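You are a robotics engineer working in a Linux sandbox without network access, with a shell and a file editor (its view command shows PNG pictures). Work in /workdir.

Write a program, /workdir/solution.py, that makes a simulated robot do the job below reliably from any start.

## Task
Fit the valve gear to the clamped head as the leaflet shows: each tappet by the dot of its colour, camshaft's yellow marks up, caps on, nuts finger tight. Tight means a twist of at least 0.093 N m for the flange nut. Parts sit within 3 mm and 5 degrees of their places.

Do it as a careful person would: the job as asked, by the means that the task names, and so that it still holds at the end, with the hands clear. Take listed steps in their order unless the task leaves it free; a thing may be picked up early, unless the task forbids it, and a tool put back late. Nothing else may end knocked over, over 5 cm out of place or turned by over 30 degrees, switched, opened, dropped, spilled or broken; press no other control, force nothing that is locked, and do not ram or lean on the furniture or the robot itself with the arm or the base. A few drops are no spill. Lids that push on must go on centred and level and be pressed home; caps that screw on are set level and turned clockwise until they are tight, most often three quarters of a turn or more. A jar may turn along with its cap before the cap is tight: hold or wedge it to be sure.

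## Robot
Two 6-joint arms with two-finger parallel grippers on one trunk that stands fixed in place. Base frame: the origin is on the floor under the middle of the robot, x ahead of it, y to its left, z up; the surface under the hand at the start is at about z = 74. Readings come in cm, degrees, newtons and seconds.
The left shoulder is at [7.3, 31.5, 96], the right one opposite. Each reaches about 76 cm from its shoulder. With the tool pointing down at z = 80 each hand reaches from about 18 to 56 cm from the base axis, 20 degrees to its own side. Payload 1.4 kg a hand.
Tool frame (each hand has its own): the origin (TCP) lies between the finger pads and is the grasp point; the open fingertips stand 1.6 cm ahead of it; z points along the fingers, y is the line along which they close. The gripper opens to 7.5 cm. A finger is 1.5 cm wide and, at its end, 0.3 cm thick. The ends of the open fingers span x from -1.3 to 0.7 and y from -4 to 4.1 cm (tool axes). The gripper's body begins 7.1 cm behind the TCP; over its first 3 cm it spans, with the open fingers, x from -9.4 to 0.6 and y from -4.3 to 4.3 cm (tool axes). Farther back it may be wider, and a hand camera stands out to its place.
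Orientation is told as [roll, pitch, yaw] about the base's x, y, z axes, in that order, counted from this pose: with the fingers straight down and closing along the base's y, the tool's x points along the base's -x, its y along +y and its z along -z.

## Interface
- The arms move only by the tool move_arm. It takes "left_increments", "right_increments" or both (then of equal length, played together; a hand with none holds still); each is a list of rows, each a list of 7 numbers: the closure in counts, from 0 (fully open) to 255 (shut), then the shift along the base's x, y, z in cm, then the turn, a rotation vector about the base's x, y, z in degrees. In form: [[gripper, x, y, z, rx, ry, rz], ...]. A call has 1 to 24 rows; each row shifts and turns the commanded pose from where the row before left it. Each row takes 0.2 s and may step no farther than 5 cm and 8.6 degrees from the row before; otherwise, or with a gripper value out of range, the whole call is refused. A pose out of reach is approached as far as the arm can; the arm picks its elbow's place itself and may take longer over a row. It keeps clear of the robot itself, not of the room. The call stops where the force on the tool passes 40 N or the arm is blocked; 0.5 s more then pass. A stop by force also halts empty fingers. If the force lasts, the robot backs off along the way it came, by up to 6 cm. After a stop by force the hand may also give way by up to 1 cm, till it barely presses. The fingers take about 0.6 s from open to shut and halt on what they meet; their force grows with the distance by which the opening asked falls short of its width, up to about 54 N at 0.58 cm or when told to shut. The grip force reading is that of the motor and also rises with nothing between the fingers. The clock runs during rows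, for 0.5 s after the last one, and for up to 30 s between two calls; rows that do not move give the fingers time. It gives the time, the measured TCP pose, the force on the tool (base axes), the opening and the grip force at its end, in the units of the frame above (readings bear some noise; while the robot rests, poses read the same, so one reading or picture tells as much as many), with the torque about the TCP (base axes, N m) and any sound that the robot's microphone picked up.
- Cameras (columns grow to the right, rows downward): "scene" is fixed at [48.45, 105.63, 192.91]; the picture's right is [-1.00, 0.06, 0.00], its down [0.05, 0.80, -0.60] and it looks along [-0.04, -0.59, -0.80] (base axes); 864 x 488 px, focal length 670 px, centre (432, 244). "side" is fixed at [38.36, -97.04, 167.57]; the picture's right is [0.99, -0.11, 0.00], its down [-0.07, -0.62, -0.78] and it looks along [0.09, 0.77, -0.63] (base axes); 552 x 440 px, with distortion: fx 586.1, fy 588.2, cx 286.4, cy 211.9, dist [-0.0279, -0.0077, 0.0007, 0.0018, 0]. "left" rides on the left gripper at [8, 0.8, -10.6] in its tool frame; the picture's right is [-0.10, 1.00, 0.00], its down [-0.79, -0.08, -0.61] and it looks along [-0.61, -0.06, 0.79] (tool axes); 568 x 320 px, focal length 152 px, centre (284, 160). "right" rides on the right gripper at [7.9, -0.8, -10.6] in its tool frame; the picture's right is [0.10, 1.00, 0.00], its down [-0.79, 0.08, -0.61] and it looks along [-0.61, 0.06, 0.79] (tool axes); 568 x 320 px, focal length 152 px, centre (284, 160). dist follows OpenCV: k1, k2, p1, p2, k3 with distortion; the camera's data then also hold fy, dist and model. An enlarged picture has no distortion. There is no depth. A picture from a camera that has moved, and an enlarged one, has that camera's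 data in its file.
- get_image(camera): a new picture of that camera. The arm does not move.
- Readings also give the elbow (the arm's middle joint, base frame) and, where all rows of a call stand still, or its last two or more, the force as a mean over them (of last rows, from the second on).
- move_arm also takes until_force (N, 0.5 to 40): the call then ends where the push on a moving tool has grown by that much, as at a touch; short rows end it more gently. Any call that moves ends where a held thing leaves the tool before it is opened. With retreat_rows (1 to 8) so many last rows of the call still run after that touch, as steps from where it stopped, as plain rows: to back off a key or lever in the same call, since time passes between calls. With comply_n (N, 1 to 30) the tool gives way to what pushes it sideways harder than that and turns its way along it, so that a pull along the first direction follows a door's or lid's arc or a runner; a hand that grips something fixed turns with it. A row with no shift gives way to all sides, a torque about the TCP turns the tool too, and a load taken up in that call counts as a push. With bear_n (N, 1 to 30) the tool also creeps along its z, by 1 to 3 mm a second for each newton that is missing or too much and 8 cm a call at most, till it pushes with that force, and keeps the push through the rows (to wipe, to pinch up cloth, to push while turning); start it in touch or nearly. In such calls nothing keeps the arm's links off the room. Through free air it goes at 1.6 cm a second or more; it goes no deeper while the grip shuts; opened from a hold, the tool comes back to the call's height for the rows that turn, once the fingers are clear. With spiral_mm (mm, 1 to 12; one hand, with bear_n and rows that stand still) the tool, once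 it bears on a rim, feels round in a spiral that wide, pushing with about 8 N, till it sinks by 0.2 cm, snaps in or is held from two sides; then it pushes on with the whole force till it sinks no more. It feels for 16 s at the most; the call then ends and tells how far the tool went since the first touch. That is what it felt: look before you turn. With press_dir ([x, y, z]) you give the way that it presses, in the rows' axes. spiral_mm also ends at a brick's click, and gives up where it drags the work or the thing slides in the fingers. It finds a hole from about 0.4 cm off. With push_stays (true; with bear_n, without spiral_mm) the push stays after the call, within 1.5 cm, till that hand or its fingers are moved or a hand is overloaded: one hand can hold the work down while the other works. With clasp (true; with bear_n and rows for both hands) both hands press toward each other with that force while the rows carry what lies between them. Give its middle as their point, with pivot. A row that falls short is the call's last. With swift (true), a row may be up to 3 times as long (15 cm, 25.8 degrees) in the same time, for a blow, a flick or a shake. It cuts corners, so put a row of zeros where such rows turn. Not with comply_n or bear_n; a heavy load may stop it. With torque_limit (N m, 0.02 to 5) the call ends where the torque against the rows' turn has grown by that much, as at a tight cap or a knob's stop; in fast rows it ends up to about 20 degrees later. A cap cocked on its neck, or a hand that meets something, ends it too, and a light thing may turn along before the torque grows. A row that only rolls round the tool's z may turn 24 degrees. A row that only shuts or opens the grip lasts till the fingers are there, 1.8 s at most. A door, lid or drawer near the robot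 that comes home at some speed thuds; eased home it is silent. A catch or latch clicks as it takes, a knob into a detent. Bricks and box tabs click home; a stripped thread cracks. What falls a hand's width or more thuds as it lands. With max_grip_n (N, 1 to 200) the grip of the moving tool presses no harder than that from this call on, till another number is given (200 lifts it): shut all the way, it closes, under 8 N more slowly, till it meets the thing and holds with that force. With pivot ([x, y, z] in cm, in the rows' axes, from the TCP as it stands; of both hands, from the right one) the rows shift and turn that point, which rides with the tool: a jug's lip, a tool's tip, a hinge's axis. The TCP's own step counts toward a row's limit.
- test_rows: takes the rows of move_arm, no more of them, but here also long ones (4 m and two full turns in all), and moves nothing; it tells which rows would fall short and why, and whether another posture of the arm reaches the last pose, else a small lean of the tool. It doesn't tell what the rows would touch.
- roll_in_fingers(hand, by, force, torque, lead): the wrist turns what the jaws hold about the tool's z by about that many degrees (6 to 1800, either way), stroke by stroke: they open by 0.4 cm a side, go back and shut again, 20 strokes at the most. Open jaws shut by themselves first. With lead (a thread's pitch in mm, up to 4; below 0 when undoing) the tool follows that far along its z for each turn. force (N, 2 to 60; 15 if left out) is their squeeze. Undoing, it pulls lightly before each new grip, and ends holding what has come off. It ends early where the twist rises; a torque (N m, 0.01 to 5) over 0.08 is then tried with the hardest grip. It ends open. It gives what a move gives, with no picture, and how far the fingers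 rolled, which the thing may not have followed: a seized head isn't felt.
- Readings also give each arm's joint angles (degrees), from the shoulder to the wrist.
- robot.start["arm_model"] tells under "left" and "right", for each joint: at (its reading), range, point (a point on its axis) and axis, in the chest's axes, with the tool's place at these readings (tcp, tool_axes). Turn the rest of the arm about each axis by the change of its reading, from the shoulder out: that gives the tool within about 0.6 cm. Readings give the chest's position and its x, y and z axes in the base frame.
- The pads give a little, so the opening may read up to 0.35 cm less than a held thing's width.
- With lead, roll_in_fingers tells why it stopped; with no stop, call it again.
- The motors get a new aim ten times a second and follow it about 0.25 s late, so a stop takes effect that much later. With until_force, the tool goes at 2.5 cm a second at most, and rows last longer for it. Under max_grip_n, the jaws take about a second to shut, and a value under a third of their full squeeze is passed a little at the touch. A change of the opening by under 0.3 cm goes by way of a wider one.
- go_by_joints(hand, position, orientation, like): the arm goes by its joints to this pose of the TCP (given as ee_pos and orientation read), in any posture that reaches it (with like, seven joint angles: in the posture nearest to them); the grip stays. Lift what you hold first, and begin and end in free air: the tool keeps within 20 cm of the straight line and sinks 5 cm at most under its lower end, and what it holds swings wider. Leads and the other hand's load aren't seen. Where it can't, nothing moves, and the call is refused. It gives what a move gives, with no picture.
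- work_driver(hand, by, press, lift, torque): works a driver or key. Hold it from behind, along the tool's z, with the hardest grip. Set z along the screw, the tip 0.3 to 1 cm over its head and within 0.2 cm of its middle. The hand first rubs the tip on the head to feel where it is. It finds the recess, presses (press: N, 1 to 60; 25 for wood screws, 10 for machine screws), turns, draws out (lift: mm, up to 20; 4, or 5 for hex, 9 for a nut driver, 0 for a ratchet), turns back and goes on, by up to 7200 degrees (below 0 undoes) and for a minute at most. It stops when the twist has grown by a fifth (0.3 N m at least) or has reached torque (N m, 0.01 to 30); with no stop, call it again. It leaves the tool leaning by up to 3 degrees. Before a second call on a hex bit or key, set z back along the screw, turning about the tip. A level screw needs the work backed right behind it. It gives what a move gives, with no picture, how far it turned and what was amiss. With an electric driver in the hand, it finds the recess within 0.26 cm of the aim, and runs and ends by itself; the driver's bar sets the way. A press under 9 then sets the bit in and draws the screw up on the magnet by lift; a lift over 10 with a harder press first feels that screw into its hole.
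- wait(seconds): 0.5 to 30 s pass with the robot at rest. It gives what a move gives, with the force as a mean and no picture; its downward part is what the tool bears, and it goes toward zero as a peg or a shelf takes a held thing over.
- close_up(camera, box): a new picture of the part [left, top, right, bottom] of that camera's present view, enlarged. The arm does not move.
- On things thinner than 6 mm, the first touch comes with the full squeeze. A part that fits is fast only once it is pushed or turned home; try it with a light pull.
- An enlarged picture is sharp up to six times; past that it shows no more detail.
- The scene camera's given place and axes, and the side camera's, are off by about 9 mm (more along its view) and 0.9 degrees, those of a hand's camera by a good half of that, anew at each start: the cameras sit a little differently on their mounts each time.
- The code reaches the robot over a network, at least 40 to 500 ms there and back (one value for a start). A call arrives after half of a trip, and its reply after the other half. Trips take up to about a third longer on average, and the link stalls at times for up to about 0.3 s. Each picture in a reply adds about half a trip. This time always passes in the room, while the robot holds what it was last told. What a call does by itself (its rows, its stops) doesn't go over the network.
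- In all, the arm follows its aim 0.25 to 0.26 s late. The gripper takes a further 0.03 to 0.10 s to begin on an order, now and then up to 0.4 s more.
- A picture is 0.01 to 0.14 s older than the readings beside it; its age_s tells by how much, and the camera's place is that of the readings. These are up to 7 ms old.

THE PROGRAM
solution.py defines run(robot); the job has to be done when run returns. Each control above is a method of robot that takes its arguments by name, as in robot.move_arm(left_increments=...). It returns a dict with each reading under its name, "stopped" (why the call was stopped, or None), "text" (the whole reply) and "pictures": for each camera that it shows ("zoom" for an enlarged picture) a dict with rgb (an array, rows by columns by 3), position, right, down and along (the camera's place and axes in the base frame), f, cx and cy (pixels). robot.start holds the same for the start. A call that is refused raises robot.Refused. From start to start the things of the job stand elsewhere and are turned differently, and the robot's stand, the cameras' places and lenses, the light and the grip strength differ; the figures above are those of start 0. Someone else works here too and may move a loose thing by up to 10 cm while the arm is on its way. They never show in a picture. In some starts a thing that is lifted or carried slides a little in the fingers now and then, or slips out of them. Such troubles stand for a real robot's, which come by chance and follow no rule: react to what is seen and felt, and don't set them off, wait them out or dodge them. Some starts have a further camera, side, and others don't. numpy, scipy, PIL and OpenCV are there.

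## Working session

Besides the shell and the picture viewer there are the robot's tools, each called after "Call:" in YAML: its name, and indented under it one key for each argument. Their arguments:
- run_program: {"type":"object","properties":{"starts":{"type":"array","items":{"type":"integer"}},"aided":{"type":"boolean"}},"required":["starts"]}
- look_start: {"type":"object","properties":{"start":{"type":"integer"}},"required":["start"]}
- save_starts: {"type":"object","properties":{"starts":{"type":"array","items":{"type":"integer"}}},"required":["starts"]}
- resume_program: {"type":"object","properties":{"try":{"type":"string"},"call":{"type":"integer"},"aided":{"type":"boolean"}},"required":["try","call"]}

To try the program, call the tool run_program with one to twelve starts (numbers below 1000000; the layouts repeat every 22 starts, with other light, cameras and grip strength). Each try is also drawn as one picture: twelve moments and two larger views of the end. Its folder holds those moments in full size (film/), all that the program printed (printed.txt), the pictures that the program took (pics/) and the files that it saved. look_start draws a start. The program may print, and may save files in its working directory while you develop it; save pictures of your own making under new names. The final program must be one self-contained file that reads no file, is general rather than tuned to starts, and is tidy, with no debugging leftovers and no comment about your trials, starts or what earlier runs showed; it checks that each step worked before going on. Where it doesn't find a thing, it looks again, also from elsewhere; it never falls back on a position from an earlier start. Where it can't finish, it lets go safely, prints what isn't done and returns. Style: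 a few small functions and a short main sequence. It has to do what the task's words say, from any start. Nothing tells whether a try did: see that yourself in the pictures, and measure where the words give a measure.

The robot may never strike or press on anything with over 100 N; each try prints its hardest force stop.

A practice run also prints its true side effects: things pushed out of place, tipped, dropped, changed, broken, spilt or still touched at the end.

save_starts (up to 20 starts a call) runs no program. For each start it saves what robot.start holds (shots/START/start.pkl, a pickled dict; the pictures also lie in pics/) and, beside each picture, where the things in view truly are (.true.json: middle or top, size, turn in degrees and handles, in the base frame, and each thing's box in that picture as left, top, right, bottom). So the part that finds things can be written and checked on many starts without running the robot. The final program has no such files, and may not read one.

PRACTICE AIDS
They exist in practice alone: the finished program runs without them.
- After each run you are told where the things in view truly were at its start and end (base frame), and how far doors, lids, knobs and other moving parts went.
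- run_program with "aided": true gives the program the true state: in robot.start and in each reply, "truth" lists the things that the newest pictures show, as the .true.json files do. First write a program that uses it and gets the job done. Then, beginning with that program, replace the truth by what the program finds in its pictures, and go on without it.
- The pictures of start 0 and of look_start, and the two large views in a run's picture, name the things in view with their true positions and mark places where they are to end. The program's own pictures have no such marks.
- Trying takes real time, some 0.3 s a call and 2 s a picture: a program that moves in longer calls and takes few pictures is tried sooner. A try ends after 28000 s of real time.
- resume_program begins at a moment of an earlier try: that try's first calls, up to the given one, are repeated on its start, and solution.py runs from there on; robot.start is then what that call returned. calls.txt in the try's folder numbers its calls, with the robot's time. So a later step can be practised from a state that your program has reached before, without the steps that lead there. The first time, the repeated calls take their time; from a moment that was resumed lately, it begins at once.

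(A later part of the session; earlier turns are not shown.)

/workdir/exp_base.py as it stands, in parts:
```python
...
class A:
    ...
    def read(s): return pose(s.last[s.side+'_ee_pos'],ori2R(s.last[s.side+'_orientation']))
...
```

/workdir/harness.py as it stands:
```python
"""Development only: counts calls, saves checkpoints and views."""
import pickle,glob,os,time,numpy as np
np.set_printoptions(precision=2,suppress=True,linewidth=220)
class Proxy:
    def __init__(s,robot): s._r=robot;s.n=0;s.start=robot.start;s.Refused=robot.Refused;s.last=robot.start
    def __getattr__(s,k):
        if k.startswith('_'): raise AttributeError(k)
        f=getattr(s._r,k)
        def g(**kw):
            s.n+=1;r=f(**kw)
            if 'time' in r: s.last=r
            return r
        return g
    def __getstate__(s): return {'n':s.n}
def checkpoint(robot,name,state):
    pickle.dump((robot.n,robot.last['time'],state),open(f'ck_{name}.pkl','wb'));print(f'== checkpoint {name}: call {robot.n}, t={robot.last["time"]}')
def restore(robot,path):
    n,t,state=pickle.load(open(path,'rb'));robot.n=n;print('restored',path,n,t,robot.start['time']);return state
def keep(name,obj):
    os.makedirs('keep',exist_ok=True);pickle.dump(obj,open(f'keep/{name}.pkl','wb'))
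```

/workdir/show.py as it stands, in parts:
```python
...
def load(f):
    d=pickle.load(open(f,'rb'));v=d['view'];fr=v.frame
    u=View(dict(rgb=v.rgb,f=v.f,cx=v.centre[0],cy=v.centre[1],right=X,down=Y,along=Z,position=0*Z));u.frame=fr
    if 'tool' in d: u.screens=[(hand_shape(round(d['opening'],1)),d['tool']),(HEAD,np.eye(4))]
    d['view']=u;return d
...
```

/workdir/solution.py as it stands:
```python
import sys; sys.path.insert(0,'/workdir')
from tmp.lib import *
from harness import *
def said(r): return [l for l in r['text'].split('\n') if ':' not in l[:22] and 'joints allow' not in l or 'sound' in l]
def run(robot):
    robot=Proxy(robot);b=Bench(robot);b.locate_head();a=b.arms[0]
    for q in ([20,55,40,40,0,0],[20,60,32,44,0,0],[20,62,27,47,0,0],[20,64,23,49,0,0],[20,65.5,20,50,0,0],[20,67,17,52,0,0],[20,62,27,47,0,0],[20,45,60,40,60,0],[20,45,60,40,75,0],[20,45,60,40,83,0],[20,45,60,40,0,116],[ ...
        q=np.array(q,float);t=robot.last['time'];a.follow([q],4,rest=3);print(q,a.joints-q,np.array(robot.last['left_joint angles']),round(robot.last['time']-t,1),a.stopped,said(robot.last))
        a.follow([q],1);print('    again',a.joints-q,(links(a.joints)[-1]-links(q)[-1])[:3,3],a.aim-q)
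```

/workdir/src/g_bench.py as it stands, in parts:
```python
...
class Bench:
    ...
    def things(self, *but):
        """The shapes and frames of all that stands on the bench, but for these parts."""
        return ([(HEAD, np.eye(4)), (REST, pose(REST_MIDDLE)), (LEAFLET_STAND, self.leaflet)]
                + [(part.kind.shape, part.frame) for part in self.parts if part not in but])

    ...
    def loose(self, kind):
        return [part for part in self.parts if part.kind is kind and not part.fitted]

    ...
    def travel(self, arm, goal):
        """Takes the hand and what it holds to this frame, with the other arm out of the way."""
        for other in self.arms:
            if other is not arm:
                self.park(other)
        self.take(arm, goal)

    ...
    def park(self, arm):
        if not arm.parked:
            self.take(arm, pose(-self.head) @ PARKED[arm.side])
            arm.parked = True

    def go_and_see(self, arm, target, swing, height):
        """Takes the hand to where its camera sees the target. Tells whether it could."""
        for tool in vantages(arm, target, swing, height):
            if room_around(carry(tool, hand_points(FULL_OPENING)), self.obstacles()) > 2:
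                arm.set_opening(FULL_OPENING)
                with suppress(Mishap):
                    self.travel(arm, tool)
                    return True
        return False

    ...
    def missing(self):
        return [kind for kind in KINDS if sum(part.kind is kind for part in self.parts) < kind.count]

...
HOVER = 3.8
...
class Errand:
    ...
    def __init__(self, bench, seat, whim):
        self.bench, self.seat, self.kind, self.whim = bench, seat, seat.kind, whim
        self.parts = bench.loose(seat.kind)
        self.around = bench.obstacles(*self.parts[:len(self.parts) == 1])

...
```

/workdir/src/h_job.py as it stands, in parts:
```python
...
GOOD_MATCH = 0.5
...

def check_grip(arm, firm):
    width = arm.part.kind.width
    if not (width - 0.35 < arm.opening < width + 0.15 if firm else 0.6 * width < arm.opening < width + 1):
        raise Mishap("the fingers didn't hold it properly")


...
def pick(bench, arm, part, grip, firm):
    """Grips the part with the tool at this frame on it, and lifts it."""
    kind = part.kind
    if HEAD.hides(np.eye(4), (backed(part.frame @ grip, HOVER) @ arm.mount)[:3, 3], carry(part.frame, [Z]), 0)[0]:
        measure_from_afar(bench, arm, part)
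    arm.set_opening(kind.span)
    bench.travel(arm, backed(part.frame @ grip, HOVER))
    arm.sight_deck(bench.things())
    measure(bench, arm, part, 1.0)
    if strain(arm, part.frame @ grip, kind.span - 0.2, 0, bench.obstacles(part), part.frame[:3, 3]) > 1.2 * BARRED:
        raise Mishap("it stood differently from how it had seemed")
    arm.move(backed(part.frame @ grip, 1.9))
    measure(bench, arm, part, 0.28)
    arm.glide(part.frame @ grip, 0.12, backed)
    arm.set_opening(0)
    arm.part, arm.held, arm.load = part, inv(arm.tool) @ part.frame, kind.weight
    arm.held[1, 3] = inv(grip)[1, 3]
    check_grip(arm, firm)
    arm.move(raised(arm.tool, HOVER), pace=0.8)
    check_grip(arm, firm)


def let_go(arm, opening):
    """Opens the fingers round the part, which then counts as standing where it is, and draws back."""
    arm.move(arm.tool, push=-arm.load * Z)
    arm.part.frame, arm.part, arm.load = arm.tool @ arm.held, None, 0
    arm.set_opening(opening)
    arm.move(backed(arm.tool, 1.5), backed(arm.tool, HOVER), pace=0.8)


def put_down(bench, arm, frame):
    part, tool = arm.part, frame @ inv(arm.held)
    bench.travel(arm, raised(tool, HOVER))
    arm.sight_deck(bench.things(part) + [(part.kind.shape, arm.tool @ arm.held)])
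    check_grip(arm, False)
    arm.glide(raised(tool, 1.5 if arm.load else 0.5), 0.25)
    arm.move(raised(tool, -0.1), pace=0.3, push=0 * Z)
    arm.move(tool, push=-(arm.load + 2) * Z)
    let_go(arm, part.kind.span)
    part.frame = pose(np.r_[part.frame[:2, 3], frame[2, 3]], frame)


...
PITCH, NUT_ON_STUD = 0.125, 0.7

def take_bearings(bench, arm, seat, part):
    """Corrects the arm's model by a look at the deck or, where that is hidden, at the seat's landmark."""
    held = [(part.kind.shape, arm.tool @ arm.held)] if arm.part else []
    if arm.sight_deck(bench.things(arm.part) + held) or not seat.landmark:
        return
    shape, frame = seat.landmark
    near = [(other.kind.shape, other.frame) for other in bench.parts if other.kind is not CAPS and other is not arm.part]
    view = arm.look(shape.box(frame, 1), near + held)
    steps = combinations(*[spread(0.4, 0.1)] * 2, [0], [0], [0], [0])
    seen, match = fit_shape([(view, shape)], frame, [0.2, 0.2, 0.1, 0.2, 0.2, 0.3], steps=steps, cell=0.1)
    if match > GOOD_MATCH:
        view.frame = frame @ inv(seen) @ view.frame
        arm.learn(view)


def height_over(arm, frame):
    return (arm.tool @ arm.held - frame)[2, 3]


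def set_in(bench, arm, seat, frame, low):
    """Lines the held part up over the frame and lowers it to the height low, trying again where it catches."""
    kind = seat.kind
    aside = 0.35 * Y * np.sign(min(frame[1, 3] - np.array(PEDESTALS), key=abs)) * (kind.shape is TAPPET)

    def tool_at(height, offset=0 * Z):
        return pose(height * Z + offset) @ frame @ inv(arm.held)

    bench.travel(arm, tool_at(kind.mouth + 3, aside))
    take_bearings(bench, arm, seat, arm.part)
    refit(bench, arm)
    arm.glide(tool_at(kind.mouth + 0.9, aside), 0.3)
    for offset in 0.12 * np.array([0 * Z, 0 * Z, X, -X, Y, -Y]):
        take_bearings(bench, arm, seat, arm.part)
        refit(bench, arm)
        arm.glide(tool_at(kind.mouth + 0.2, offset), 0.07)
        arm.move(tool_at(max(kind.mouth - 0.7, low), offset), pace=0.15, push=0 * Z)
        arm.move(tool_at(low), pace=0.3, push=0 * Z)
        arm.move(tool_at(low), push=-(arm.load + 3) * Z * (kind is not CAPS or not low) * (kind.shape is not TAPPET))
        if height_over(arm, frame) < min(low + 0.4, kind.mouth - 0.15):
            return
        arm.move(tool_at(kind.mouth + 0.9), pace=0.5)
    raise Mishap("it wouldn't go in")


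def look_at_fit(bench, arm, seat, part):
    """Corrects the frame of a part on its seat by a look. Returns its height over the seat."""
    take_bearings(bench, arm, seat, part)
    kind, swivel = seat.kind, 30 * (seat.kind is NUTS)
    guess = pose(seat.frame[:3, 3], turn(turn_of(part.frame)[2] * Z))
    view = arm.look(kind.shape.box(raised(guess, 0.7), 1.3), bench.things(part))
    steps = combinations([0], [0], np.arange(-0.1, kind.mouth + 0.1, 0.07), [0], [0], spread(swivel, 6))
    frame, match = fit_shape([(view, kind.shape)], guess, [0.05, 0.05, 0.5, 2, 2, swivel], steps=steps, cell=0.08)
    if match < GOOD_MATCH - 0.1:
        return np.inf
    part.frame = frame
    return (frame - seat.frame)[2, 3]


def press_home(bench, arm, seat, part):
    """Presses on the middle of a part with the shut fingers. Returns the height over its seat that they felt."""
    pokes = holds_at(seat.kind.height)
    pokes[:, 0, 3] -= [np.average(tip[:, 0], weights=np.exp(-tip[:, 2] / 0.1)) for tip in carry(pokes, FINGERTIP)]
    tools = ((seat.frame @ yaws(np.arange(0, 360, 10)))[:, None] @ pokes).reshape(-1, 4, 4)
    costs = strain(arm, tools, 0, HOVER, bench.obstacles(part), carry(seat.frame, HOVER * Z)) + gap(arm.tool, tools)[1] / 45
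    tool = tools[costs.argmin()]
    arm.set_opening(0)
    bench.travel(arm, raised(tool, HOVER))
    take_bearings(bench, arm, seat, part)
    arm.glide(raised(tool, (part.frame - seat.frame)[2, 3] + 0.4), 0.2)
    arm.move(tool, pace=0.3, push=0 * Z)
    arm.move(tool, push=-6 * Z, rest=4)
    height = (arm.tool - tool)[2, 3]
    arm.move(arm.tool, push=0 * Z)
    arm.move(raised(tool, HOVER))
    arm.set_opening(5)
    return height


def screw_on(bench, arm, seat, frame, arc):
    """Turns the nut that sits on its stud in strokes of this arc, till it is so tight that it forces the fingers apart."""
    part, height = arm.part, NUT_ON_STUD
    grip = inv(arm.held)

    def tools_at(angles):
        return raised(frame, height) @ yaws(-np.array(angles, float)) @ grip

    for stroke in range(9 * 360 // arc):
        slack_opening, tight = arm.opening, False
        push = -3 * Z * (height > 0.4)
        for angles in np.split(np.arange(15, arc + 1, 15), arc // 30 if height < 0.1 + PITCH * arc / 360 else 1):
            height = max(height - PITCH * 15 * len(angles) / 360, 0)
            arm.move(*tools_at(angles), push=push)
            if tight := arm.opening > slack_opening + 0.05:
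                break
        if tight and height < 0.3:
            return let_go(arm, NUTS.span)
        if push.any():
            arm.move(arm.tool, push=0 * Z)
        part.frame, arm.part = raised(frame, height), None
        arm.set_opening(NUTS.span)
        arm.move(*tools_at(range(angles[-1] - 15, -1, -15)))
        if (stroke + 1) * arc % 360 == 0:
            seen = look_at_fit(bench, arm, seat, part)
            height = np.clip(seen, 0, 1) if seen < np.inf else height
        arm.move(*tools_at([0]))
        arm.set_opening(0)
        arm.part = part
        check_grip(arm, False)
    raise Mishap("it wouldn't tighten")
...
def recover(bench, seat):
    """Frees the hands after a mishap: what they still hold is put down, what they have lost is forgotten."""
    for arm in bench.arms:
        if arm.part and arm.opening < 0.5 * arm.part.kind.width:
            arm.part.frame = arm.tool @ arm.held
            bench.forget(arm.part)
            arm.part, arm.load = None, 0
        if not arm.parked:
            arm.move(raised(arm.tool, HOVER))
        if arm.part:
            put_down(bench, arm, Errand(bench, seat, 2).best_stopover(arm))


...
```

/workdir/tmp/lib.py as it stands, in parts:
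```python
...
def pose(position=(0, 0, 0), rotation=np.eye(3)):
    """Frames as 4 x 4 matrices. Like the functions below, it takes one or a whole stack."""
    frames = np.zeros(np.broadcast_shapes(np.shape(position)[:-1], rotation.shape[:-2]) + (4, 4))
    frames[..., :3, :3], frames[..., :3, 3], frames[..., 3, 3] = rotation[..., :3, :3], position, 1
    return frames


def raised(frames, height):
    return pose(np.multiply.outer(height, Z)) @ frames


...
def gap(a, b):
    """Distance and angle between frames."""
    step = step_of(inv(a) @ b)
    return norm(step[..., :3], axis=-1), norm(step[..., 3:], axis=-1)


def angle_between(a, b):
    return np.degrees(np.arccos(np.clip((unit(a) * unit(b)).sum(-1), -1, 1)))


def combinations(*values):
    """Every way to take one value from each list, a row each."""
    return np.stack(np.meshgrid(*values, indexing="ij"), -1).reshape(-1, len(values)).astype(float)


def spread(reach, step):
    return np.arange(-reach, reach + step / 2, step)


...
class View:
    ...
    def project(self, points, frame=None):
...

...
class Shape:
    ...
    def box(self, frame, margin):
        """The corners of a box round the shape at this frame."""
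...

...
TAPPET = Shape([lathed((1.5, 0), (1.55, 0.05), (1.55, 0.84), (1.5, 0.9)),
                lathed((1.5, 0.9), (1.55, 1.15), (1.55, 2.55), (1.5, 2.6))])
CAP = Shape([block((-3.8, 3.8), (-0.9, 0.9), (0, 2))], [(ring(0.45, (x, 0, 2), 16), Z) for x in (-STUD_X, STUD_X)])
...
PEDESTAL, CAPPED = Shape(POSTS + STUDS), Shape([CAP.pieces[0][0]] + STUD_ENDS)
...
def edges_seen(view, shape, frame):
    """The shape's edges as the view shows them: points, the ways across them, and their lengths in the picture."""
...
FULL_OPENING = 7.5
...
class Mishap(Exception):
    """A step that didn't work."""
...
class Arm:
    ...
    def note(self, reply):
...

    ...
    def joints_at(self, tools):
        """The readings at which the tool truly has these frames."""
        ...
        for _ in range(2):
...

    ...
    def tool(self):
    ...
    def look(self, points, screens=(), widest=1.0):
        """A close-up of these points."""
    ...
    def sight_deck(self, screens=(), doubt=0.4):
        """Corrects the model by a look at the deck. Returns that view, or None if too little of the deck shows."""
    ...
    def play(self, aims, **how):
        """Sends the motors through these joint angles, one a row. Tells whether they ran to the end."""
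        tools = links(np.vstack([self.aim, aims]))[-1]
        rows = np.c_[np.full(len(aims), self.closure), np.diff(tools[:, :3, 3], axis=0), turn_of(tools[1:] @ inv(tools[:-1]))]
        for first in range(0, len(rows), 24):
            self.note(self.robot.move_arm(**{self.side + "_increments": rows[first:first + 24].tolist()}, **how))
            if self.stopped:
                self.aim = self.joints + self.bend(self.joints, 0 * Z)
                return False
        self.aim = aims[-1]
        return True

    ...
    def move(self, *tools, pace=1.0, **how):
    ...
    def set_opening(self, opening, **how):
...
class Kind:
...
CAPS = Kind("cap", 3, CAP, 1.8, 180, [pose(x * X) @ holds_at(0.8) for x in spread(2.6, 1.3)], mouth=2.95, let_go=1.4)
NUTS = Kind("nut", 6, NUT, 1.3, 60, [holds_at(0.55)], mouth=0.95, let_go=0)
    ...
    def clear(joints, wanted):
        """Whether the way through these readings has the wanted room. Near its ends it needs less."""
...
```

```bash
cd /workdir && cut -c1-220 runs/025_start1/printed.txt | tail -48; cut -c1-260 runs/022_start1/printed.txt | tail -22
```

```text
    turned [-0.04 -0.12 13.55] [-0.45  0.5 ] D [-0.15  0.2   1.21 -0.85 -0.32  0.18] open 1.5 [0.3 0.6 2.8] [0.03, 0.06, 0.05]  []
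    open [ 0.15 -0.05 13.84] [-0.34  0.35] D [-0.14 -0.35  0.93 -0.7   0.11 -0.09] open 2.8 [-1.1  0.2 -0.6] [-0.03, 0.0, 0.0]  []
    back [ 0.12  0.09 13.81] [ 0.08 -0.3 ] D [ 0.13 -0.26  0.21 -0.15  0.18 -0.23] open 2.8 [ 2.1  0.7 -0.1] [-0.02, 0.0, 0.0]  []
  seen [ -0.15   0.01  13.73   1.07   0.02 -43.23] 0.93
    fix [-0.06 -0.11 13.84] [-0.12  0.3 ] D [-0.11 -0.05  0.25 -0.01  0.2  -0.2 ] open 2.8 [0.4 1.  0.3] [-0.03, 0.03, -0.04]  []
    shut [-0.09 -0.08 13.84] [-0.13  0.3 ] D [-0.18 -0.02  0.21  0.01  0.2  -0.27] open 1.22 [0.6 0.  0.9] [0.02, 0.03, 0.02]  []
    turned [ 0.02 -0.14 13.75] [-0.47  0.22] D [-0.15  0.43  1.3  -0.9  -0.25  0.29] open 1.22 [ 1.1 -0.1  4.7] [0.01, 0.06, 0.05]  []
    open [ 0.05 -0.15 13.81] [-0.4   0.28] D [-0.08 -0.31  0.32 -0.36  0.12 -0.03] open 2.81 [-1.  0. -1.] [0.02, 0.02, 0.06]  []
    back [-0.03  0.15 13.59] [ 0.14 -0.12] D [ 0.1  -0.27  0.05 -0.03  0.14 -0.24] open 2.81 [1.6 0.3 0.6] [-0.04, 0.02, -0.02]  []
  seen [ -0.01   0.01  13.88  -0.29   2.34 -38.82] 0.47
    fix [-0.02 -0.03 13.91] [0.1  0.02] D [-0.13 -0.24 -0.18  0.17  0.17 -0.13] open 2.81 [-0.2 -1.2 -0.3] [-0.02, 0.0, 0.02]  []
    shut [-0.06  0.   13.91] [0.13 0.11] D [-0.16 -0.27 -0.13  0.08  0.1  -0.16] open 1.2 [-0.1  0.4  0. ] [-0.08, -0.05, 0.01]  []
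    turned [ 0.09 -0.26 13.79] [-0.45  0.36] D [ 0.09  0.16  1.41 -0.87 -0.65  0.33] open 1.2 [1.8 0.8 3.9] [0.05, 0.06, 0.03]  []
    open [ 0.11 -0.31 13.84] [-0.52  0.44] D [-0.1  -0.33  0.34 -0.4  -0.11  0.05] open 2.8 [-0.8 -0.6 -0.4] [0.03, 0.02, 0.04]  []
    back [-0.04 -0.1  13.84] [-0.14 -0.02] D [ 0.17 -0.26  0.08 -0.14  0.21 -0.25] open 2.8 [ 0.  -0.5 -0.1] [-0.04, 0.01, -0.03]  []
  seen [ -0.05   0.02  13.46   1.33   1.95 -50.22] 0.49
    fix [ 0.11 -0.   13.59] [ 0.05 -0.39] D [-0.08  0.35  0.15 -0.12  0.23 -0.21] open 2.8 [-0.5 -0.8 -0.2] [-0.01, 0.03, 0.0]  []
    shut [-0.12 -0.03 13.56] [0.19 0.29] D [ 0.01  0.23  0.23 -0.66 -0.16 -0.2 ] open 1.2 [-2.5 -0.7  0.5] [0.0, -0.14, 0.03]  []
    turned [ 0.03 -0.17 13.48] [-0.27 -0.01] D [-0.02  0.68  0.95 -0.53 -0.76  0.33] open 1.2 [0.2 0.6 5.1] [0.0, 0.02, 0.06]  []
    open [-0.05 -0.23 13.57] [-0.48  0.08] D [-0.18 -0.15  0.19 -0.47  0.02  0.17] open 2.81 [ 0.5  0.1 -0.4] [-0.01, 0.04, -0.02]  []
    back [ 0.02  0.12 13.42] [0.16 0.2 ] D [ 0.14 -0.36  0.25 -0.22  0.1  -0.2 ] open 2.81 [ 1.5  0.3 -0.4] [-0.02, 0.02, -0.08]  []
  seen [ -0.04   0.01  13.87   0.08   2.79 -46.16] 0.47
    fix [-0.09 -0.18 13.79] [-0.31  0.37] D [-0.11 -0.33 -0.15  0.08 -0.16 -0.17] open 2.81 [-0.1 -0.1 -0.1] [0.02, 0.02, 0.0]  []
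    shut [-0.14 -0.14 13.82] [-0.31  0.37] D [-0.2  -0.25 -0.2   0.05 -0.15 -0.25] open 1.2 [1.  0.  0.5] [-0.01, 0.04, -0.01]  []
    turned [-0.03 -0.09 13.73] [-0.83  0.31] D [-0.41  0.28  1.18 -0.8   0.09  0.03] open 1.2 [0.5 0.3 4.3] [0.15, -0.06, 0.03]  []
    open [-0.02 -0.06 13.83] [-0.98  0.32] D [-0.25 -0.31  0.45 -0.48  0.33  0.1 ] open 2.81 [0.8 0.3 0.4] [0.0, 0.02, 0.02]  []
    back [ 0.06  0.07 13.87] [-0.03 -0.04] D [ 0.12 -0.32  0.21 -0.18  0.18 -0.15] open 2.81 [ 1.7 -0.1 -0.4] [-0.02, 0.01, -0.02]  []
  seen [  0.    -0.02  13.75   0.3    1.64 -56.93] 0.49
    fix [ 0.08 -0.05 13.74] [ 0.13 -0.2 ] D [-0.11 -0.14  0.1  -0.09  0.19 -0.05] open 2.81 [ 2.   0.4 -0.2] [-0.04, 0.0, 0.01]  []
    shut [-0.04 -0.02 13.72] [ 0.29 -0.05] D [-0.12 -0.   -0.14 -0.07 -0.02 -0.06] open 1.2 [2.1 0.  0.3] [-0.11, 0.18, 0.01]  []
    turned [ 0.05 -0.2  13.62] [-0.71 -0.12] D [-0.2   0.62  0.77 -0.27 -0.3   0.16] open 1.2 [0.3 0.2 2.1] [0.11, -0.09, 0.02]  []
    open [ 0.1  -0.21 13.68] [-0.81 -0.32] D [-0.17 -0.15  0.13 -0.1  -0.03 -0.01] open 2.8 [-0.2 -0.3 -0.1] [0.03, -0.01, 0.0]  []
    back [-0.16  0.09 13.66] [0.07 0.01] D [ 0.1  -0.22  0.   -0.08  0.14 -0.29] open 2.8 [ 0.7 -0.9 -0.3] [0.05, -0.03, -0.01]  []
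  seen [ -0.16   0.05  13.54   0.98   0.05 -49.41] 0.93
    fix [ 0.14 -0.01 13.61] [ 0.28 -0.36] D [-0.1   0.35 -0.18 -0.07 -0.08 -0.14] open 2.8 [-0.2  0.4  0.5] [0.01, -0.01, -0.03]  []
    shut [-0.05 -0.01 13.6 ] [0.45 0.11] D [-0.06  0.34 -0.21 -0.42 -0.42 -0.09] open 1.2 [-4.8 -0.3 -0.1] [-0.01, -0.04, 0.01]  []
    turned [ 0.11 -0.27 13.51] [-0.51 -0.34] D [ 0.01  0.81  0.69 -0.12 -0.46  0.36] open 1.2 [3.  0.1 4. ] [-0.04, 0.17, 0.03]  []
    open [ 0.13 -0.35 13.58] [-0.51 -0.34] D [-0.02 -0.22  0.23 -0.31 -0.17  0.13] open 2.8 [-0.5  0.8  0. ] [0.0, 0.02, -0.02]  []
    back [-0.    0.16 13.62] [-0.01  0.05] D [ 0.08 -0.31  0.26 -0.25  0.16 -0.22] open 2.8 [1.6 0.8 0.3] [-0.02, 0.03, -0.01]  []
  seen [ -0.02   0.    13.74  -0.11   0.08 -32.25] 0.4
    fix [-0.12 -0.06 13.67] [-0.12  0.3 ] D [-0.15 -0.3   0.12  0.13  0.2  -0.18] open 2.8 [0.7 0.8 0.4] [0.01, -0.04, -0.01]  []
    shut [-0.12 -0.14 13.76] [0.04 0.14] D [ 0.02  0.   -0.1   0.24  0.11 -0.12] open 1.2 [ 1.1  1.5 -0.2] [-0.1, -0.01, -0.03]  []
    turned [ 0.03 -0.22 13.7 ] [-0.28 -0.01] D [ 0.06  0.69  0.78 -0.38 -0.61  0.21] open 1.2 [-0.8  0.7  2.4] [0.0, 0.07, 0.05]  []
    open [ 0.09 -0.29 13.78] [-0.37 -0.21] D [-0.08 -0.11  0.12 -0.13  0.1   0.08] open 2.8 [ 0.2  0.4 -0.3] [0.07, -0.03, 0.01]  []
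    back [-0.02 -0.01 13.79] [ 0.15 -0.12] D [ 0.17 -0.21  0.09 -0.13  0.14 -0.23] open 2.8 [1.9 1.4 1. ] [0.01, -0.01, 0.01]  []
  seen [ -0.16   0.02  13.4    0.97  -0.25 -50.16] 0.95
    fix [-0.12 -0.08 13.4 ] [0.   0.05] D [-0.09  0.36  0.03 -0.14  0.19 -0.17] open 2.8 [-0.6 -0.8 -0.3] [0.0, 0.0, -0.03]  []
    shut [-0.11 -0.12 13.41] [0.   0.05] D [-0.02  0.37  0.04 -0.16  0.2  -0.2 ] open 1.2 [-0.2  0.9  0.7] [0.0, -0.07, 0.02]  []
  deck True [-0.01  0.    0.07  0.1  -0.11  0.04]
  settled 3
    nut [  0.03  -0.06  14.17  -0.21   0.33 150.4 ] open 1.39 [-0.1 -0.5  0.7] [0.03, 0.02, 0.0]
== checkpoint over: call 241, t=397.6
  bear 4 {} [-0.01 -0.   -0.57] [0.5 0.3 5.5] 2.4 None []
    nut [  0.03  -0.06  13.6   -0.44   0.12 150.4 ] open 1.39 [0.5 0.3 5.5] [0.01, 0.1, 0.01]
  in hand [ 0.02 -0.   -0.01 -0.08 -0.41 -0.18] 0.88 open 1.39
66.2 None []
    nut [-0.2   0.24 12.82 -0.72  2.39 49.91] open 7.48 [0.2 0.1 0.2] [0.02, 0.08, 0.01]
  seen [ -2.6  -19.5   12.69  -0.6    2.33  54.4 ] 0.48651500914877693
77.3 None []
    nut [ 0.11 -0.01 12.9   0.65  2.05 42.88] open 7.5 [-1.3 -0.7 -0.2] [0.06, 0.07, 0.01]
  seen [ -2.6  -19.5   12.53   0.88   2.8   50.72] 0.6080710600555844
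74.0 None []
    nut [-0.3  -0.04 12.87  1.96  2.83 42.69] open 7.48 [-1.5  0.6  1.7] [0.01, 0.01, -0.02]
  seen [ -2.6  -19.5   12.62   2.9    3.11  43.33] 0.5509921075171532
76.5 the grip shut on nothing []
    nut [-1.24 -1.57 12.42  0.27  6.3  41.58] open 0.0 [-2.3 -0.8  0.3] [0.02, 0.04, 0.02]
  seen [ -2.62 -19.51  12.49  -0.45   5.33  28.21] 0.5906520312964917
2.6 the jaws are shut, and hold nothing []
    nut [-1.24 -1.57 12.42  0.27  6.3  41.58] open 0.0 [-0.9  0.3  1.5] [0.02, 0.01, 0.0]
  seen [ -2.58 -19.5   12.67   0.78   6.09  59.78] 0.44262868633306945
```

```bash
cd /workdir && python3 - <<'E'
p='src/h_job.py';s=open(p).read()
def rep(a,b,cnt=1):
    global s
    assert a in s,a
    s=s.replace(a,b)
rep('''def check_grip(arm, firm):
    width = arm.part.kind.width
    if not (width - 0.35 < arm.opening < width + 0.15 if firm else 0.6 * width < arm.opening < width + 1):
        raise Mishap("the fingers didn't hold it properly")
''','''def grips(arm, kind, firm):
    """Whether the fingers' opening fits a hold on a part of this kind."""
    return -0.35 < arm.opening - kind.width < 0.04 if firm else 0.6 * kind.width < arm.opening < kind.width + 1


def check_grip(arm, firm):
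    if not grips(arm, arm.part.kind, firm):
        raise Mishap("it slipped")
''')
rep('''    arm.set_opening(0)
    arm.part, arm.held, arm.load = part, inv(arm.tool) @ part.frame, kind.weight
    arm.held[1, 3] = inv(grip)[1, 3]
    check_grip(arm, firm)
''','''    arm.set_opening(0)
    if not grips(arm, kind, firm):
        arm.set_opening(kind.span)
        raise Mishap("the fingers didn't close on it properly")
    arm.part, arm.held, arm.load = part, inv(arm.tool) @ part.frame, kind.weight
    arm.held[1, 3] = inv(grip)[1, 3]
''')
rep('''def take_bearings(bench, arm, seat, part):
    """Corrects the arm's model by a look at the deck or, where that is hidden, at the seat's landmark."""
    held = [(part.kind.shape, arm.tool @ arm.held)] if arm.part else []
    if arm.sight_deck(bench.things(arm.part) + held) or not seat.landmark:
        return
    shape, frame = seat.landmark
    near = [(other.kind.shape, other.frame) for other in bench.parts if other.kind is not CAPS and other is not arm.part]
    view = arm.look(shape.box(frame, 1), near + held)
''','''def take_bearings(bench, arm, seat):
    """Corrects the arm's model by a look at the deck or, where that is hidden, at the seat's landmark."""
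    if arm.part:
        arm.part.frame = arm.tool @ arm.held
    if arm.sight_deck(bench.things()) or not seat.landmark:
        return
    shape, frame = seat.landmark
    view = arm.look(shape.box(frame, 1), [thing for thing in bench.things()[1:] if shape is PEDESTAL or thing[0] is not CAP])
''')
rep("take_bearings(bench, arm, seat, arm.part)","take_bearings(bench, arm, seat)")
rep("take_bearings(bench, arm, seat, part)","take_bearings(bench, arm, seat)")
rep('''        arm.move(tool_at(low), push=-(arm.load + 3) * Z * (kind is not CAPS or not low) * (kind.shape is not TAPPET))
        if height_over(arm, frame) < min(low + 0.4, kind.mouth - 0.15):
''','''        if not kind.let_go:
            arm.move(tool_at(low), push=-(arm.load + 3) * Z)
        if height_over(arm, frame) < low + (0.5 if kind.let_go else 0.25):
''')
rep('''    steps = combinations([0], [0], np.arange(-0.1, kind.mouth + 0.1, 0.07), [0], [0], spread(swivel, 6))
    frame, match = fit_shape([(view, kind.shape)], guess, [0.05, 0.05, 0.5, 2, 2, swivel], steps=steps, cell=0.08)
    if match < GOOD_MATCH - 0.1:
''','''    steps = combinations(*[spread(0.12, 0.12)] * 2, np.arange(-0.1, kind.mouth + 0.1, 0.07), [0], [0], spread(swivel, 6))
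    frame, match = fit_shape([(view, kind.shape)], guess, [0.08, 0.08, 0.5, 2, 2, swivel], steps=steps, cell=0.08)
    if match < (0.65 if kind is NUTS else 0.4):
''')
rep('''    arm.move(raised(tool, HOVER))
    arm.set_opening(5)
''','''    arm.move(raised(tool, HOVER))
''')
rep('''        slack_opening, tight = arm.opening, False
        push = -3 * Z * (height > 0.4)
        for angles in np.split(np.arange(15, arc + 1, 15), arc // 30 if height < 0.1 + PITCH * arc / 360 else 1):
            height = max(height - PITCH * 15 * len(angles) / 360, 0)
            arm.move(*tools_at(angles), push=push)
            if tight := arm.opening > slack_opening + 0.05:
                break
        if tight and height < 0.3:
            return let_go(arm, NUTS.span)
''','''        narrowest, push = arm.opening, -3 * Z * (height > 0.45)
        for angles in np.split(np.arange(10, arc + 1, 10), arc // 20 if height < 0.12 + PITCH * arc / 360 else 1):
            height = max(height - PITCH * 10 * len(angles) / 360, 0)
            arm.move(*tools_at(angles), push=push)
            narrowest = min(narrowest, arm.opening)
            if arm.opening > narrowest + 0.045 and height < 0.3:
                return let_go(arm, NUTS.span)
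''')
rep("arm.move(*tools_at(range(angles[-1] - 15, -1, -15)))","arm.move(*tools_at(range(arc - 10, -1, -10)))")
rep('''        if not arm.parked:
            arm.move(raised(arm.tool, HOVER))
''','''        if arm.tool[2, 3] < 18:
            arm.move((raised if arm.part else backed)(arm.tool, HOVER))
''')
rep('''    arm.sight_deck(bench.things(part) + [(part.kind.shape, arm.tool @ arm.held)])
''','''    part.frame = arm.tool @ arm.held
    arm.sight_deck(bench.things())
''')
open(p,'w').write(s)
p='src/g_bench.py';s=open(p).read()
rep('''                arm.set_opening(FULL_OPENING)
                with suppress(Mishap):
                    self.travel(arm, tool)
                    return True
''','''                with suppress(Mishap):
                    self.travel(arm, tool)
                    return arm.set_opening(FULL_OPENING)
''')
rep('''        self.parts = bench.loose(seat.kind)
''','''        loose = bench.loose(seat.kind)
        self.parts = [part for part in loose if gap(part.frame, seat.frame)[0] < 3.5] or loose
''')
open(p,'w').write(s)
p='src/d_arm.py';s=open(p).read()
rep('''            self.note(self.robot.move_arm(**{self.side + "_increments": rows[first:first + 24].tolist()}, **how))
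            if self.stopped:
''','''            try:
                self.note(self.robot.move_arm(**{self.side + "_increments": rows[first:first + 24].tolist()}, **how))
            except self.robot.Refused as refusal:
                self.stopped = str(refusal)
            if self.stopped:
''')
open(p,'w').write(s)
E
cat > trace.py <<'E'
"""Development only: runs the job with a log and annotated pictures."""
import sys,time,os,pickle,traceback,importlib.util,shutil
sys.path.insert(0,'/workdir')
import numpy as np,cv2
np.set_printoptions(precision=2,suppress=True,linewidth=220)
class Proxy:
    def __init__(s,robot,log): s._r=robot;s.n=0;s.start=robot.start;s.Refused=robot.Refused;s.last=robot.start;s.log=log
    def __getattr__(s,k):
        if k.startswith('_'): raise AttributeError(k)
        f=getattr(s._r,k)
        def g(**kw):
            s.n+=1
            try: r=f(**kw)
            except s.Refused as e: s.log('!!REFUSED',k,e);raise
            if 'time' in r:
                s.last=r
                said=[l for l in r['text'].split('\n') if ':' not in l[:24] and 'joints allow' not in l or 'sound' in l or 'heard' in l]
                if said or r.get('stopped'): s.log('!!',r.get('stopped'),said)
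            return r
        return g
def traced(robot,L,main=None,pictures=True):
    out=open('log.txt','w',buffering=1);t0=time.time();fits=[];os.makedirs('keep',exist_ok=True)
    def log(*a): print('%d %.0fs'%(R.n,R.last['time']),*a,file=out)
    R=Proxy(robot,log);L.log=log;L.print=lambda *a:(log('##',*a),print(R.n,*a))
    S=L.step_of;inv=np.linalg.inv
    f0=L.fit_shape
    def fit_shape(sights,guess,*a,**k):
        F,m=f0(sights,guess,*a,**k);fits.append((sights[0],guess,F,m));del fits[:-4];return F,m
    L.fit_shape=fit_shape
    def snap(tag,fit,raw=False):
        (v,shape),g,F,m=fit
        im=(255*(v.rgb/255)**.7).astype(np.uint8)
        for u in v.project(L.edges_seen(v,shape,F)[0]): cv2.circle(im,tuple(((u-.5)*16).astype(int).tolist()),14,(255,0,0),-1,16,4)
        if pictures: cv2.imwrite(f'keep/{R.n:04d}_{tag}.jpg',im[...,::-1],[1,80])
        if raw or m<.6: pickle.dump(dict(rgb=v.rgb.astype(np.uint8),f=v.f,centre=v.centre,frame=v.frame,guess=g,fit=F,screens=[(names.get(id(s),s),fr) for s,fr in v.screens],shape=names.get(id(shape))),open(f'keep/{R.n:04d}_{tag}.pkl','wb'))
    names={id(getattr(L,n)):n for n in('TAPPET','CAP','NUT','CAMSHAFT','HEAD','REST','LEAFLET_STAND','PEDESTAL','CAPPED')}
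    def wrap(owner,name,after,before=None):
        f=getattr(owner,name)
        def g(*a,**k):
            fits.clear();c=before(*a,**k) if before else None;r='RAISED'
            try: r=f(*a,**k);return r
            finally:
                try: after(r,c,*a,**k)
                except Exception: log('trace error',traceback.format_exc()[-300:])
        setattr(owner,name,g)
    def show(tag):
        if fits: snap(tag,max(fits,key=lambda f:f[3]))
        return ' '.join('%.2f'%f[3] for f in fits)
    wrap(L,'measure',lambda r,c,b,a,p,reach:log('  measure',r,S(inv(c)@p.frame),show('measure')),lambda b,a,p,reach:p.frame)
    B=L.pose(L.BITE)
    wrap(L,'refit',lambda r,c,b,a:log('  refit',r or '',S(inv(B)@a.held@inv(c)@B),show('refit'),'open',a.opening),lambda b,a:a.held.copy())
    wrap(L,'take_bearings',lambda r,c,b,a,s:log('  bearings',('landmark '+show('landmark')) if fits else 'deck' if len(a.sights)>c[1] else 'NONE',(a.tool-c[0])[:3,3]),lambda b,a,s:(a.tool,len(a.sights)))
    wrap(L,'look_at_fit',lambda r,c,b,a,s,p:log('  seen',S(inv(s.frame)@fits[-1][2]),show('seen')))
    wrap(L,'press_home',lambda r,c,b,a,s,p:log('  felt',r if isinstance(r,str) else round(r,2)))
    wrap(L,'height_over',lambda r,c,a,f:log('  sunk',S(inv(f)@a.tool@a.held),'F',a.force))
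    wrap(L.Arm,'glide',lambda r,c,a,T,*x:log('  glide',r or '',R.n-c,(a.tool-T)[:3,3]),lambda *a:R.n)
    wrap(L,'pick',lambda r,c,b,a,p,g,firm:log('  picked',r or '',a.opening),lambda b,a,p,g,firm:log(' PICK',a.side,p.kind.name,S(p.frame),'firm' if firm else 'loose','lean %.0f'%L.angle_between((p.frame@g)[:3,2],-L.Z),a.joints_at(p.frame@g).round()))
    wrap(L,'put_down',lambda r,c,b,a,f:log('  put',r or ''),lambda b,a,f:log(' PUT',S(f)))
    wrap(L,'fit',lambda r,c,b,a,s,arc,f:log('  fitted',r or ''),lambda b,a,s,arc,f:log(' FIT',arc,a.joints_at(f@inv(a.held)).round()))
    wrap(L,'let_go',lambda *a:None,lambda a,o:log('  let go at',S(a.tool@a.held),a.opening,R.last[a.side+'_wrist_torque']))
    wrap(L,'fill',lambda r,c,b,s:log('DONE' if r is True else 'FAILED',s.name,'real %.0f cpu %.0f'%(time.time()-t0,time.process_time())),lambda b,s:log('SEAT',s.name))
    wrap(L.Bench,'set_up',lambda r,c,b:log('set up',b.head,S(b.leaflet),r if isinstance(r,str) else [k.name[0] for k in r]))
    wrap(L.Bench,'survey',lambda r,c,b,k:R.n>c and log('survey',[(p.kind.name[:3],*p.frame[:2,3].round(1).tolist()) for p in b.parts if not p.fitted],'missing',[k.name for k in b.missing()]),lambda b,k:R.n)
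    try: (main or L.run)(R)
    finally: log('end real %.0f cpu %.0f'%(time.time()-t0,time.process_time()))
E
cat > mk.py <<'E'
"""Development: writes solution.py as the sources plus the tracing wrapper. `mk.py final` leaves the wrapper out."""
import sys,dev
src=dev.load()
if sys.argv[1:]!=['final']:
    extra=open(sys.argv[1]).read() if sys.argv[1:] else 'main=None\n'
    src+='''

_job=run
'''+extra+'''
class _Globals:
    def __getattr__(s,k): return _job if k=='run' else globals()[k]
    def __setattr__(s,k,v): globals()[k]=v
def run(robot):
    import sys;sys.path.insert(0,'/workdir')
    import trace_job
    trace_job.traced(robot,_Globals(),main)
'''
open('solution.py','w').write(src)
E
mv trace.py trace_job.py; python3 mk.py && python3 -c "import solution" && wc -l solution.py; python3 -m pyflakes tmp/lib.py 2>/dev/null | head
```

```text
1584 solution.py
```

Call:
run_program:
  starts: [1,3]

```text
start 1: the program ran to its end; ended at 1711 s after 821 calls; force stops 0; side effects: none; picture: runs/030_start1/film.png
truly, at the start (base frame, cm): camshaft middle [26.5, -0.7, 77.9], turned -90.0 degrees; silver tappet middle [27.0, 26.5, 75.3], turned -16.0 degrees; black tappet middle [37.2, 45.1, 75.3], turned 73.0 degrees; black tappet middle [45.6, 25.0, 75.3], turned -95.0 degrees; silver tappet middle [32.0, 34.4, 75.3], turned -74.0 degrees; silver tappet middle [47.6, 36.1, 75.3], turned -65.0 degrees; black tappet middle [37.8, 29.8, 75.3], turned -94.0 degrees; black tappet middle [55.8, 30.7, 75.3], turned 73.0 degrees; silver tappet middle [56.8, 20.6, 75.3], turned -159.0 degrees; camshaft cap middle [45.2, -36.0, 75.0], turned -16.0 degrees; camshaft cap middle [61.0, -29.6, 75.0], turned -145.0 degrees; camshaft cap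 middle [51.4, -44.5, 75.0], turned 6.0 degrees; flange nut middle [25.3, -27.6, 74.7], turned 5.0 degrees; flange nut middle [37.5, -31.3, 74.7], turned 115.0 degrees; flange nut middle [29.0, -33.1, 74.7], turned 139.0 degrees; flange nut middle [37.6, -38.5, 74.7], turned -179.0 degrees
truly, at the end (base frame, cm): camshaft middle [23.9, -0.8, 77.1], turned -105.0 degrees; silver tappet middle [43.5, 16.0, 81.7], turned -163.0 degrees; black tappet middle [43.5, -6.7, 81.7], turned -58.0 degrees; black tappet middle [43.5, 11.9, 81.7], turned -115.0 degrees; silver tappet middle [43.5, 2.6, 81.7], turned 28.0 degrees; silver tappet middle [43.5, -16.0, 81.7], turned -81.0 degrees; black tappet middle [43.5, 6.7, 81.7], turned -115.0 degrees; black tappet middle [43.5, -11.9, 81.7], turned 19.0 degrees; silver tappet middle [43.5, -2.6, 81.7], turned 130.0 degrees; camshaft cap middle [45.2, -36.0, 75.0], turned -16.0 degrees; camshaft cap middle [61.0, -29.6, 75.0], turned -145.0 degrees; camshaft cap middle [51.4, -44.5, 75.0], turned 6.0 degrees; flange nut middle [25.3, -27.6, 74.7], turned 5.0 degrees; flange nut middle [37.5, -31.3, 74.7], turned 115.0 degrees; flange nut middle [29.0, -33.1, 74.7], turned 139.0 degrees; flange nut middle [37.6, -38.5, 74.7], turned -179.0 degrees
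458 silver tappet at x = 0, y = 16: it slipped
539 camshaft at x = 0, y = 0: it slipped
558 camshaft at x = 0, y = 0: it wasn't where it had been seen
586 camshaft at x = 0, y = 0: none was found
612 camshaft at x = 0, y = 0: none was found
638 camshaft at x = 0, y = 0: none was found
664 camshaft at x = 0, y = 0: none was found
690 camshaft at x = 0, y = 0: none was found
716 camshaft at x = 0, y = 0: none was found
742 camshaft at x = 0, y = 0: none was found
768 camshaft at x = 0, y = 0: none was found
794 camshaft at x = 0, y = 0: none was found
820 camshaft at x = 0, y = 0: none was found
821 Not done: camshaft at x = 0, y = 0; cap at x = 0, y = 0; cap at x = 0, y = -19.5; cap at x = 0, y = 19.5; nut at x = 2.7, y = 0; nut at x = -2.7, y = 0; nut at x = 2.7, y = -19.5; nut at x = -2.7, y = -19.5; nut at x = 2.7, y = 19.5; nut at x = -2.7, y = 19.5

start 3: the program ran to its end; ended at 2617 s after 1476 calls; force stops 0; side effects: none; picture: runs/030_start3/film.png
truly, at the start (base frame, cm): camshaft middle [26.5, -25.7, 77.9], turned -90.0 degrees; silver tappet middle [20.2, -10.4, 75.3], turned 142.0 degrees; black tappet middle [28.6, 8.3, 75.3], turned -95.0 degrees; black tappet middle [43.4, 0.8, 75.3], turned -85.0 degrees; silver tappet middle [22.2, 9.9, 75.3], turned 74.0 degrees; silver tappet middle [46.9, 9.3, 75.3], turned -174.0 degrees; black tappet middle [35.4, -0.5, 75.3], turned -87.0 degrees; black tappet middle [51.4, 4.2, 75.3], turned 81.0 degrees; silver tappet middle [53.8, -8.7, 75.3], turned 177.0 degrees; camshaft cap middle [62.5, -45.1, 75.0], turned -109.0 degrees; camshaft cap middle [53.4, -57.0, 75.0], turned -102.0 degrees; camshaft cap middle [47.1, -72.9, 75.0], turned 152.0 degrees; flange nut middle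 [41.8, -50.6, 74.7], turned -66.0 degrees; flange nut middle [34.8, -51.4, 74.7], turned -89.0 degrees; flange nut middle [38.6, -62.2, 74.7], turned -129.0 degrees; flange nut middle [32.8, -59.8, 74.7], turned 156.0 degrees
truly, at the end (base frame, cm): camshaft middle [26.5, -25.7, 77.9], turned -90.0 degrees; silver tappet middle [20.2, -10.4, 75.3], turned 142.0 degrees; black tappet middle [43.5, -36.9, 81.7], turned -173.0 degrees; black tappet middle [43.5, -18.3, 81.7], turned -104.0 degrees; silver tappet middle [43.5, -41.0, 81.7], turned 46.0 degrees; silver tappet middle [43.5, -27.6, 81.7], turned -80.0 degrees; black tappet middle [43.5, -31.7, 81.7], turned -162.0 degrees; black tappet middle [43.5, -13.1, 81.7], turned 40.0 degrees; silver tappet middle [43.5, -22.4, 81.7], turned -99.0 degrees; camshaft cap middle [62.5, -45.1, 75.0], turned -109.0 degrees; camshaft cap middle [53.4, -57.0, 75.0], turned -102.0 degrees; camshaft cap middle [47.1, -72.9, 75.0], turned 152.0 degrees; flange nut middle [41.8, -50.6, 74.7], turned -66.0 degrees; flange nut middle [34.8, -51.4, 74.7], turned -89.0 degrees; flange nut middle [38.6, -62.2, 74.7], turned -129.0 degrees; flange nut middle [32.8, -59.8, 74.7], turned 156.0 degrees
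189 black tappet at x = 0, y = -6.7: it wouldn't go in
361 silver tappet at x = 0, y = -16: it wasn't where it had been seen
414 silver tappet at x = 0, y = -2.6: something was in the hand's way
460 silver tappet at x = 0, y = 2.6: it wasn't where it had been seen
650 silver tappet at x = 0, y = 16: it wasn't where it had been seen
783 silver tappet at x = 0, y = 16: none was found
790 silver tappet at x = 0, y = 16: it wasn't where it had been seen
923 silver tappet at x = 0, y = 16: none was found
928 silver tappet at x = 0, y = 16: it wasn't where it had been seen
1061 silver tappet at x = 0, y = 16: none was found
1066 silver tappet at x = 0, y = 16: it wasn't where it had been seen
1199 silver tappet at x = 0, y = 16: none was found
1204 silver tappet at x = 0, y = 16: it wasn't where it had been seen
1337 silver tappet at x = 0, y = 16: none was found
1342 silver tappet at x = 0, y = 16: it wasn't where it had been seen
1475 silver tappet at x = 0, y = 16: none was found
1476 Not done: silver tappet at x = 0, y = 16; camshaft at x = 0, y = 0; cap at x = 0, y = 0; cap at x = 0, y = -19.5; cap at x = 0, y = 19.5; nut at x = 2.7, y = 0; nut at x = -2.7, y = 0; nut at x = 2.7, y = -19.5; nut at x = -2.7, y = -19.5; nut at x = 2.7, y = 19.5; nut at x = -2.7, y = 19.5
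```

```bash
cd /workdir; ls; wc -l src/*.py; ls runs | tail -5; ls runs/030_start1 runs/030_start3; ls runs/030_start1/keep | wc -l
```

```text
__pycache__
base0.py
cal1.py
cal2.py
cal3.py
dev.py
dims.py
exp.py
exp_base.py
exp_cal.py
feas.py
fitarm.py
fitarm2.py
fitfinger.py
geo.py
harness.py
kin.py
lag.py
layouts.py
mk.py
mont.py
pics
plan_test.py
pt.sh
runs
shots
show.py
solution.py
src
start0
t1.py
t10.py
t2.py
t3.py
t4.py
t5.py
t6.py
t7.py
t8.py
t9.py
tmp
trace_job.py
truth.py
viz.py
  251 src/a_geo.py
   49 src/b_kin.py
  193 src/c_shapes.py
  189 src/d_arm.py
  171 src/e_find.py
  110 src/f_plan.py
  307 src/g_bench.py
  302 src/h_job.py
 1572 total
027_start7
028_start7
029_start7
030_start1
030_start3
runs/030_start1:
calls.txt
film
film.png
keep
log.txt
pics
printed.txt
solution.py

runs/030_start3:
calls.txt
film
film.png
keep
log.txt
pics
printed.txt
solution.py
52
```

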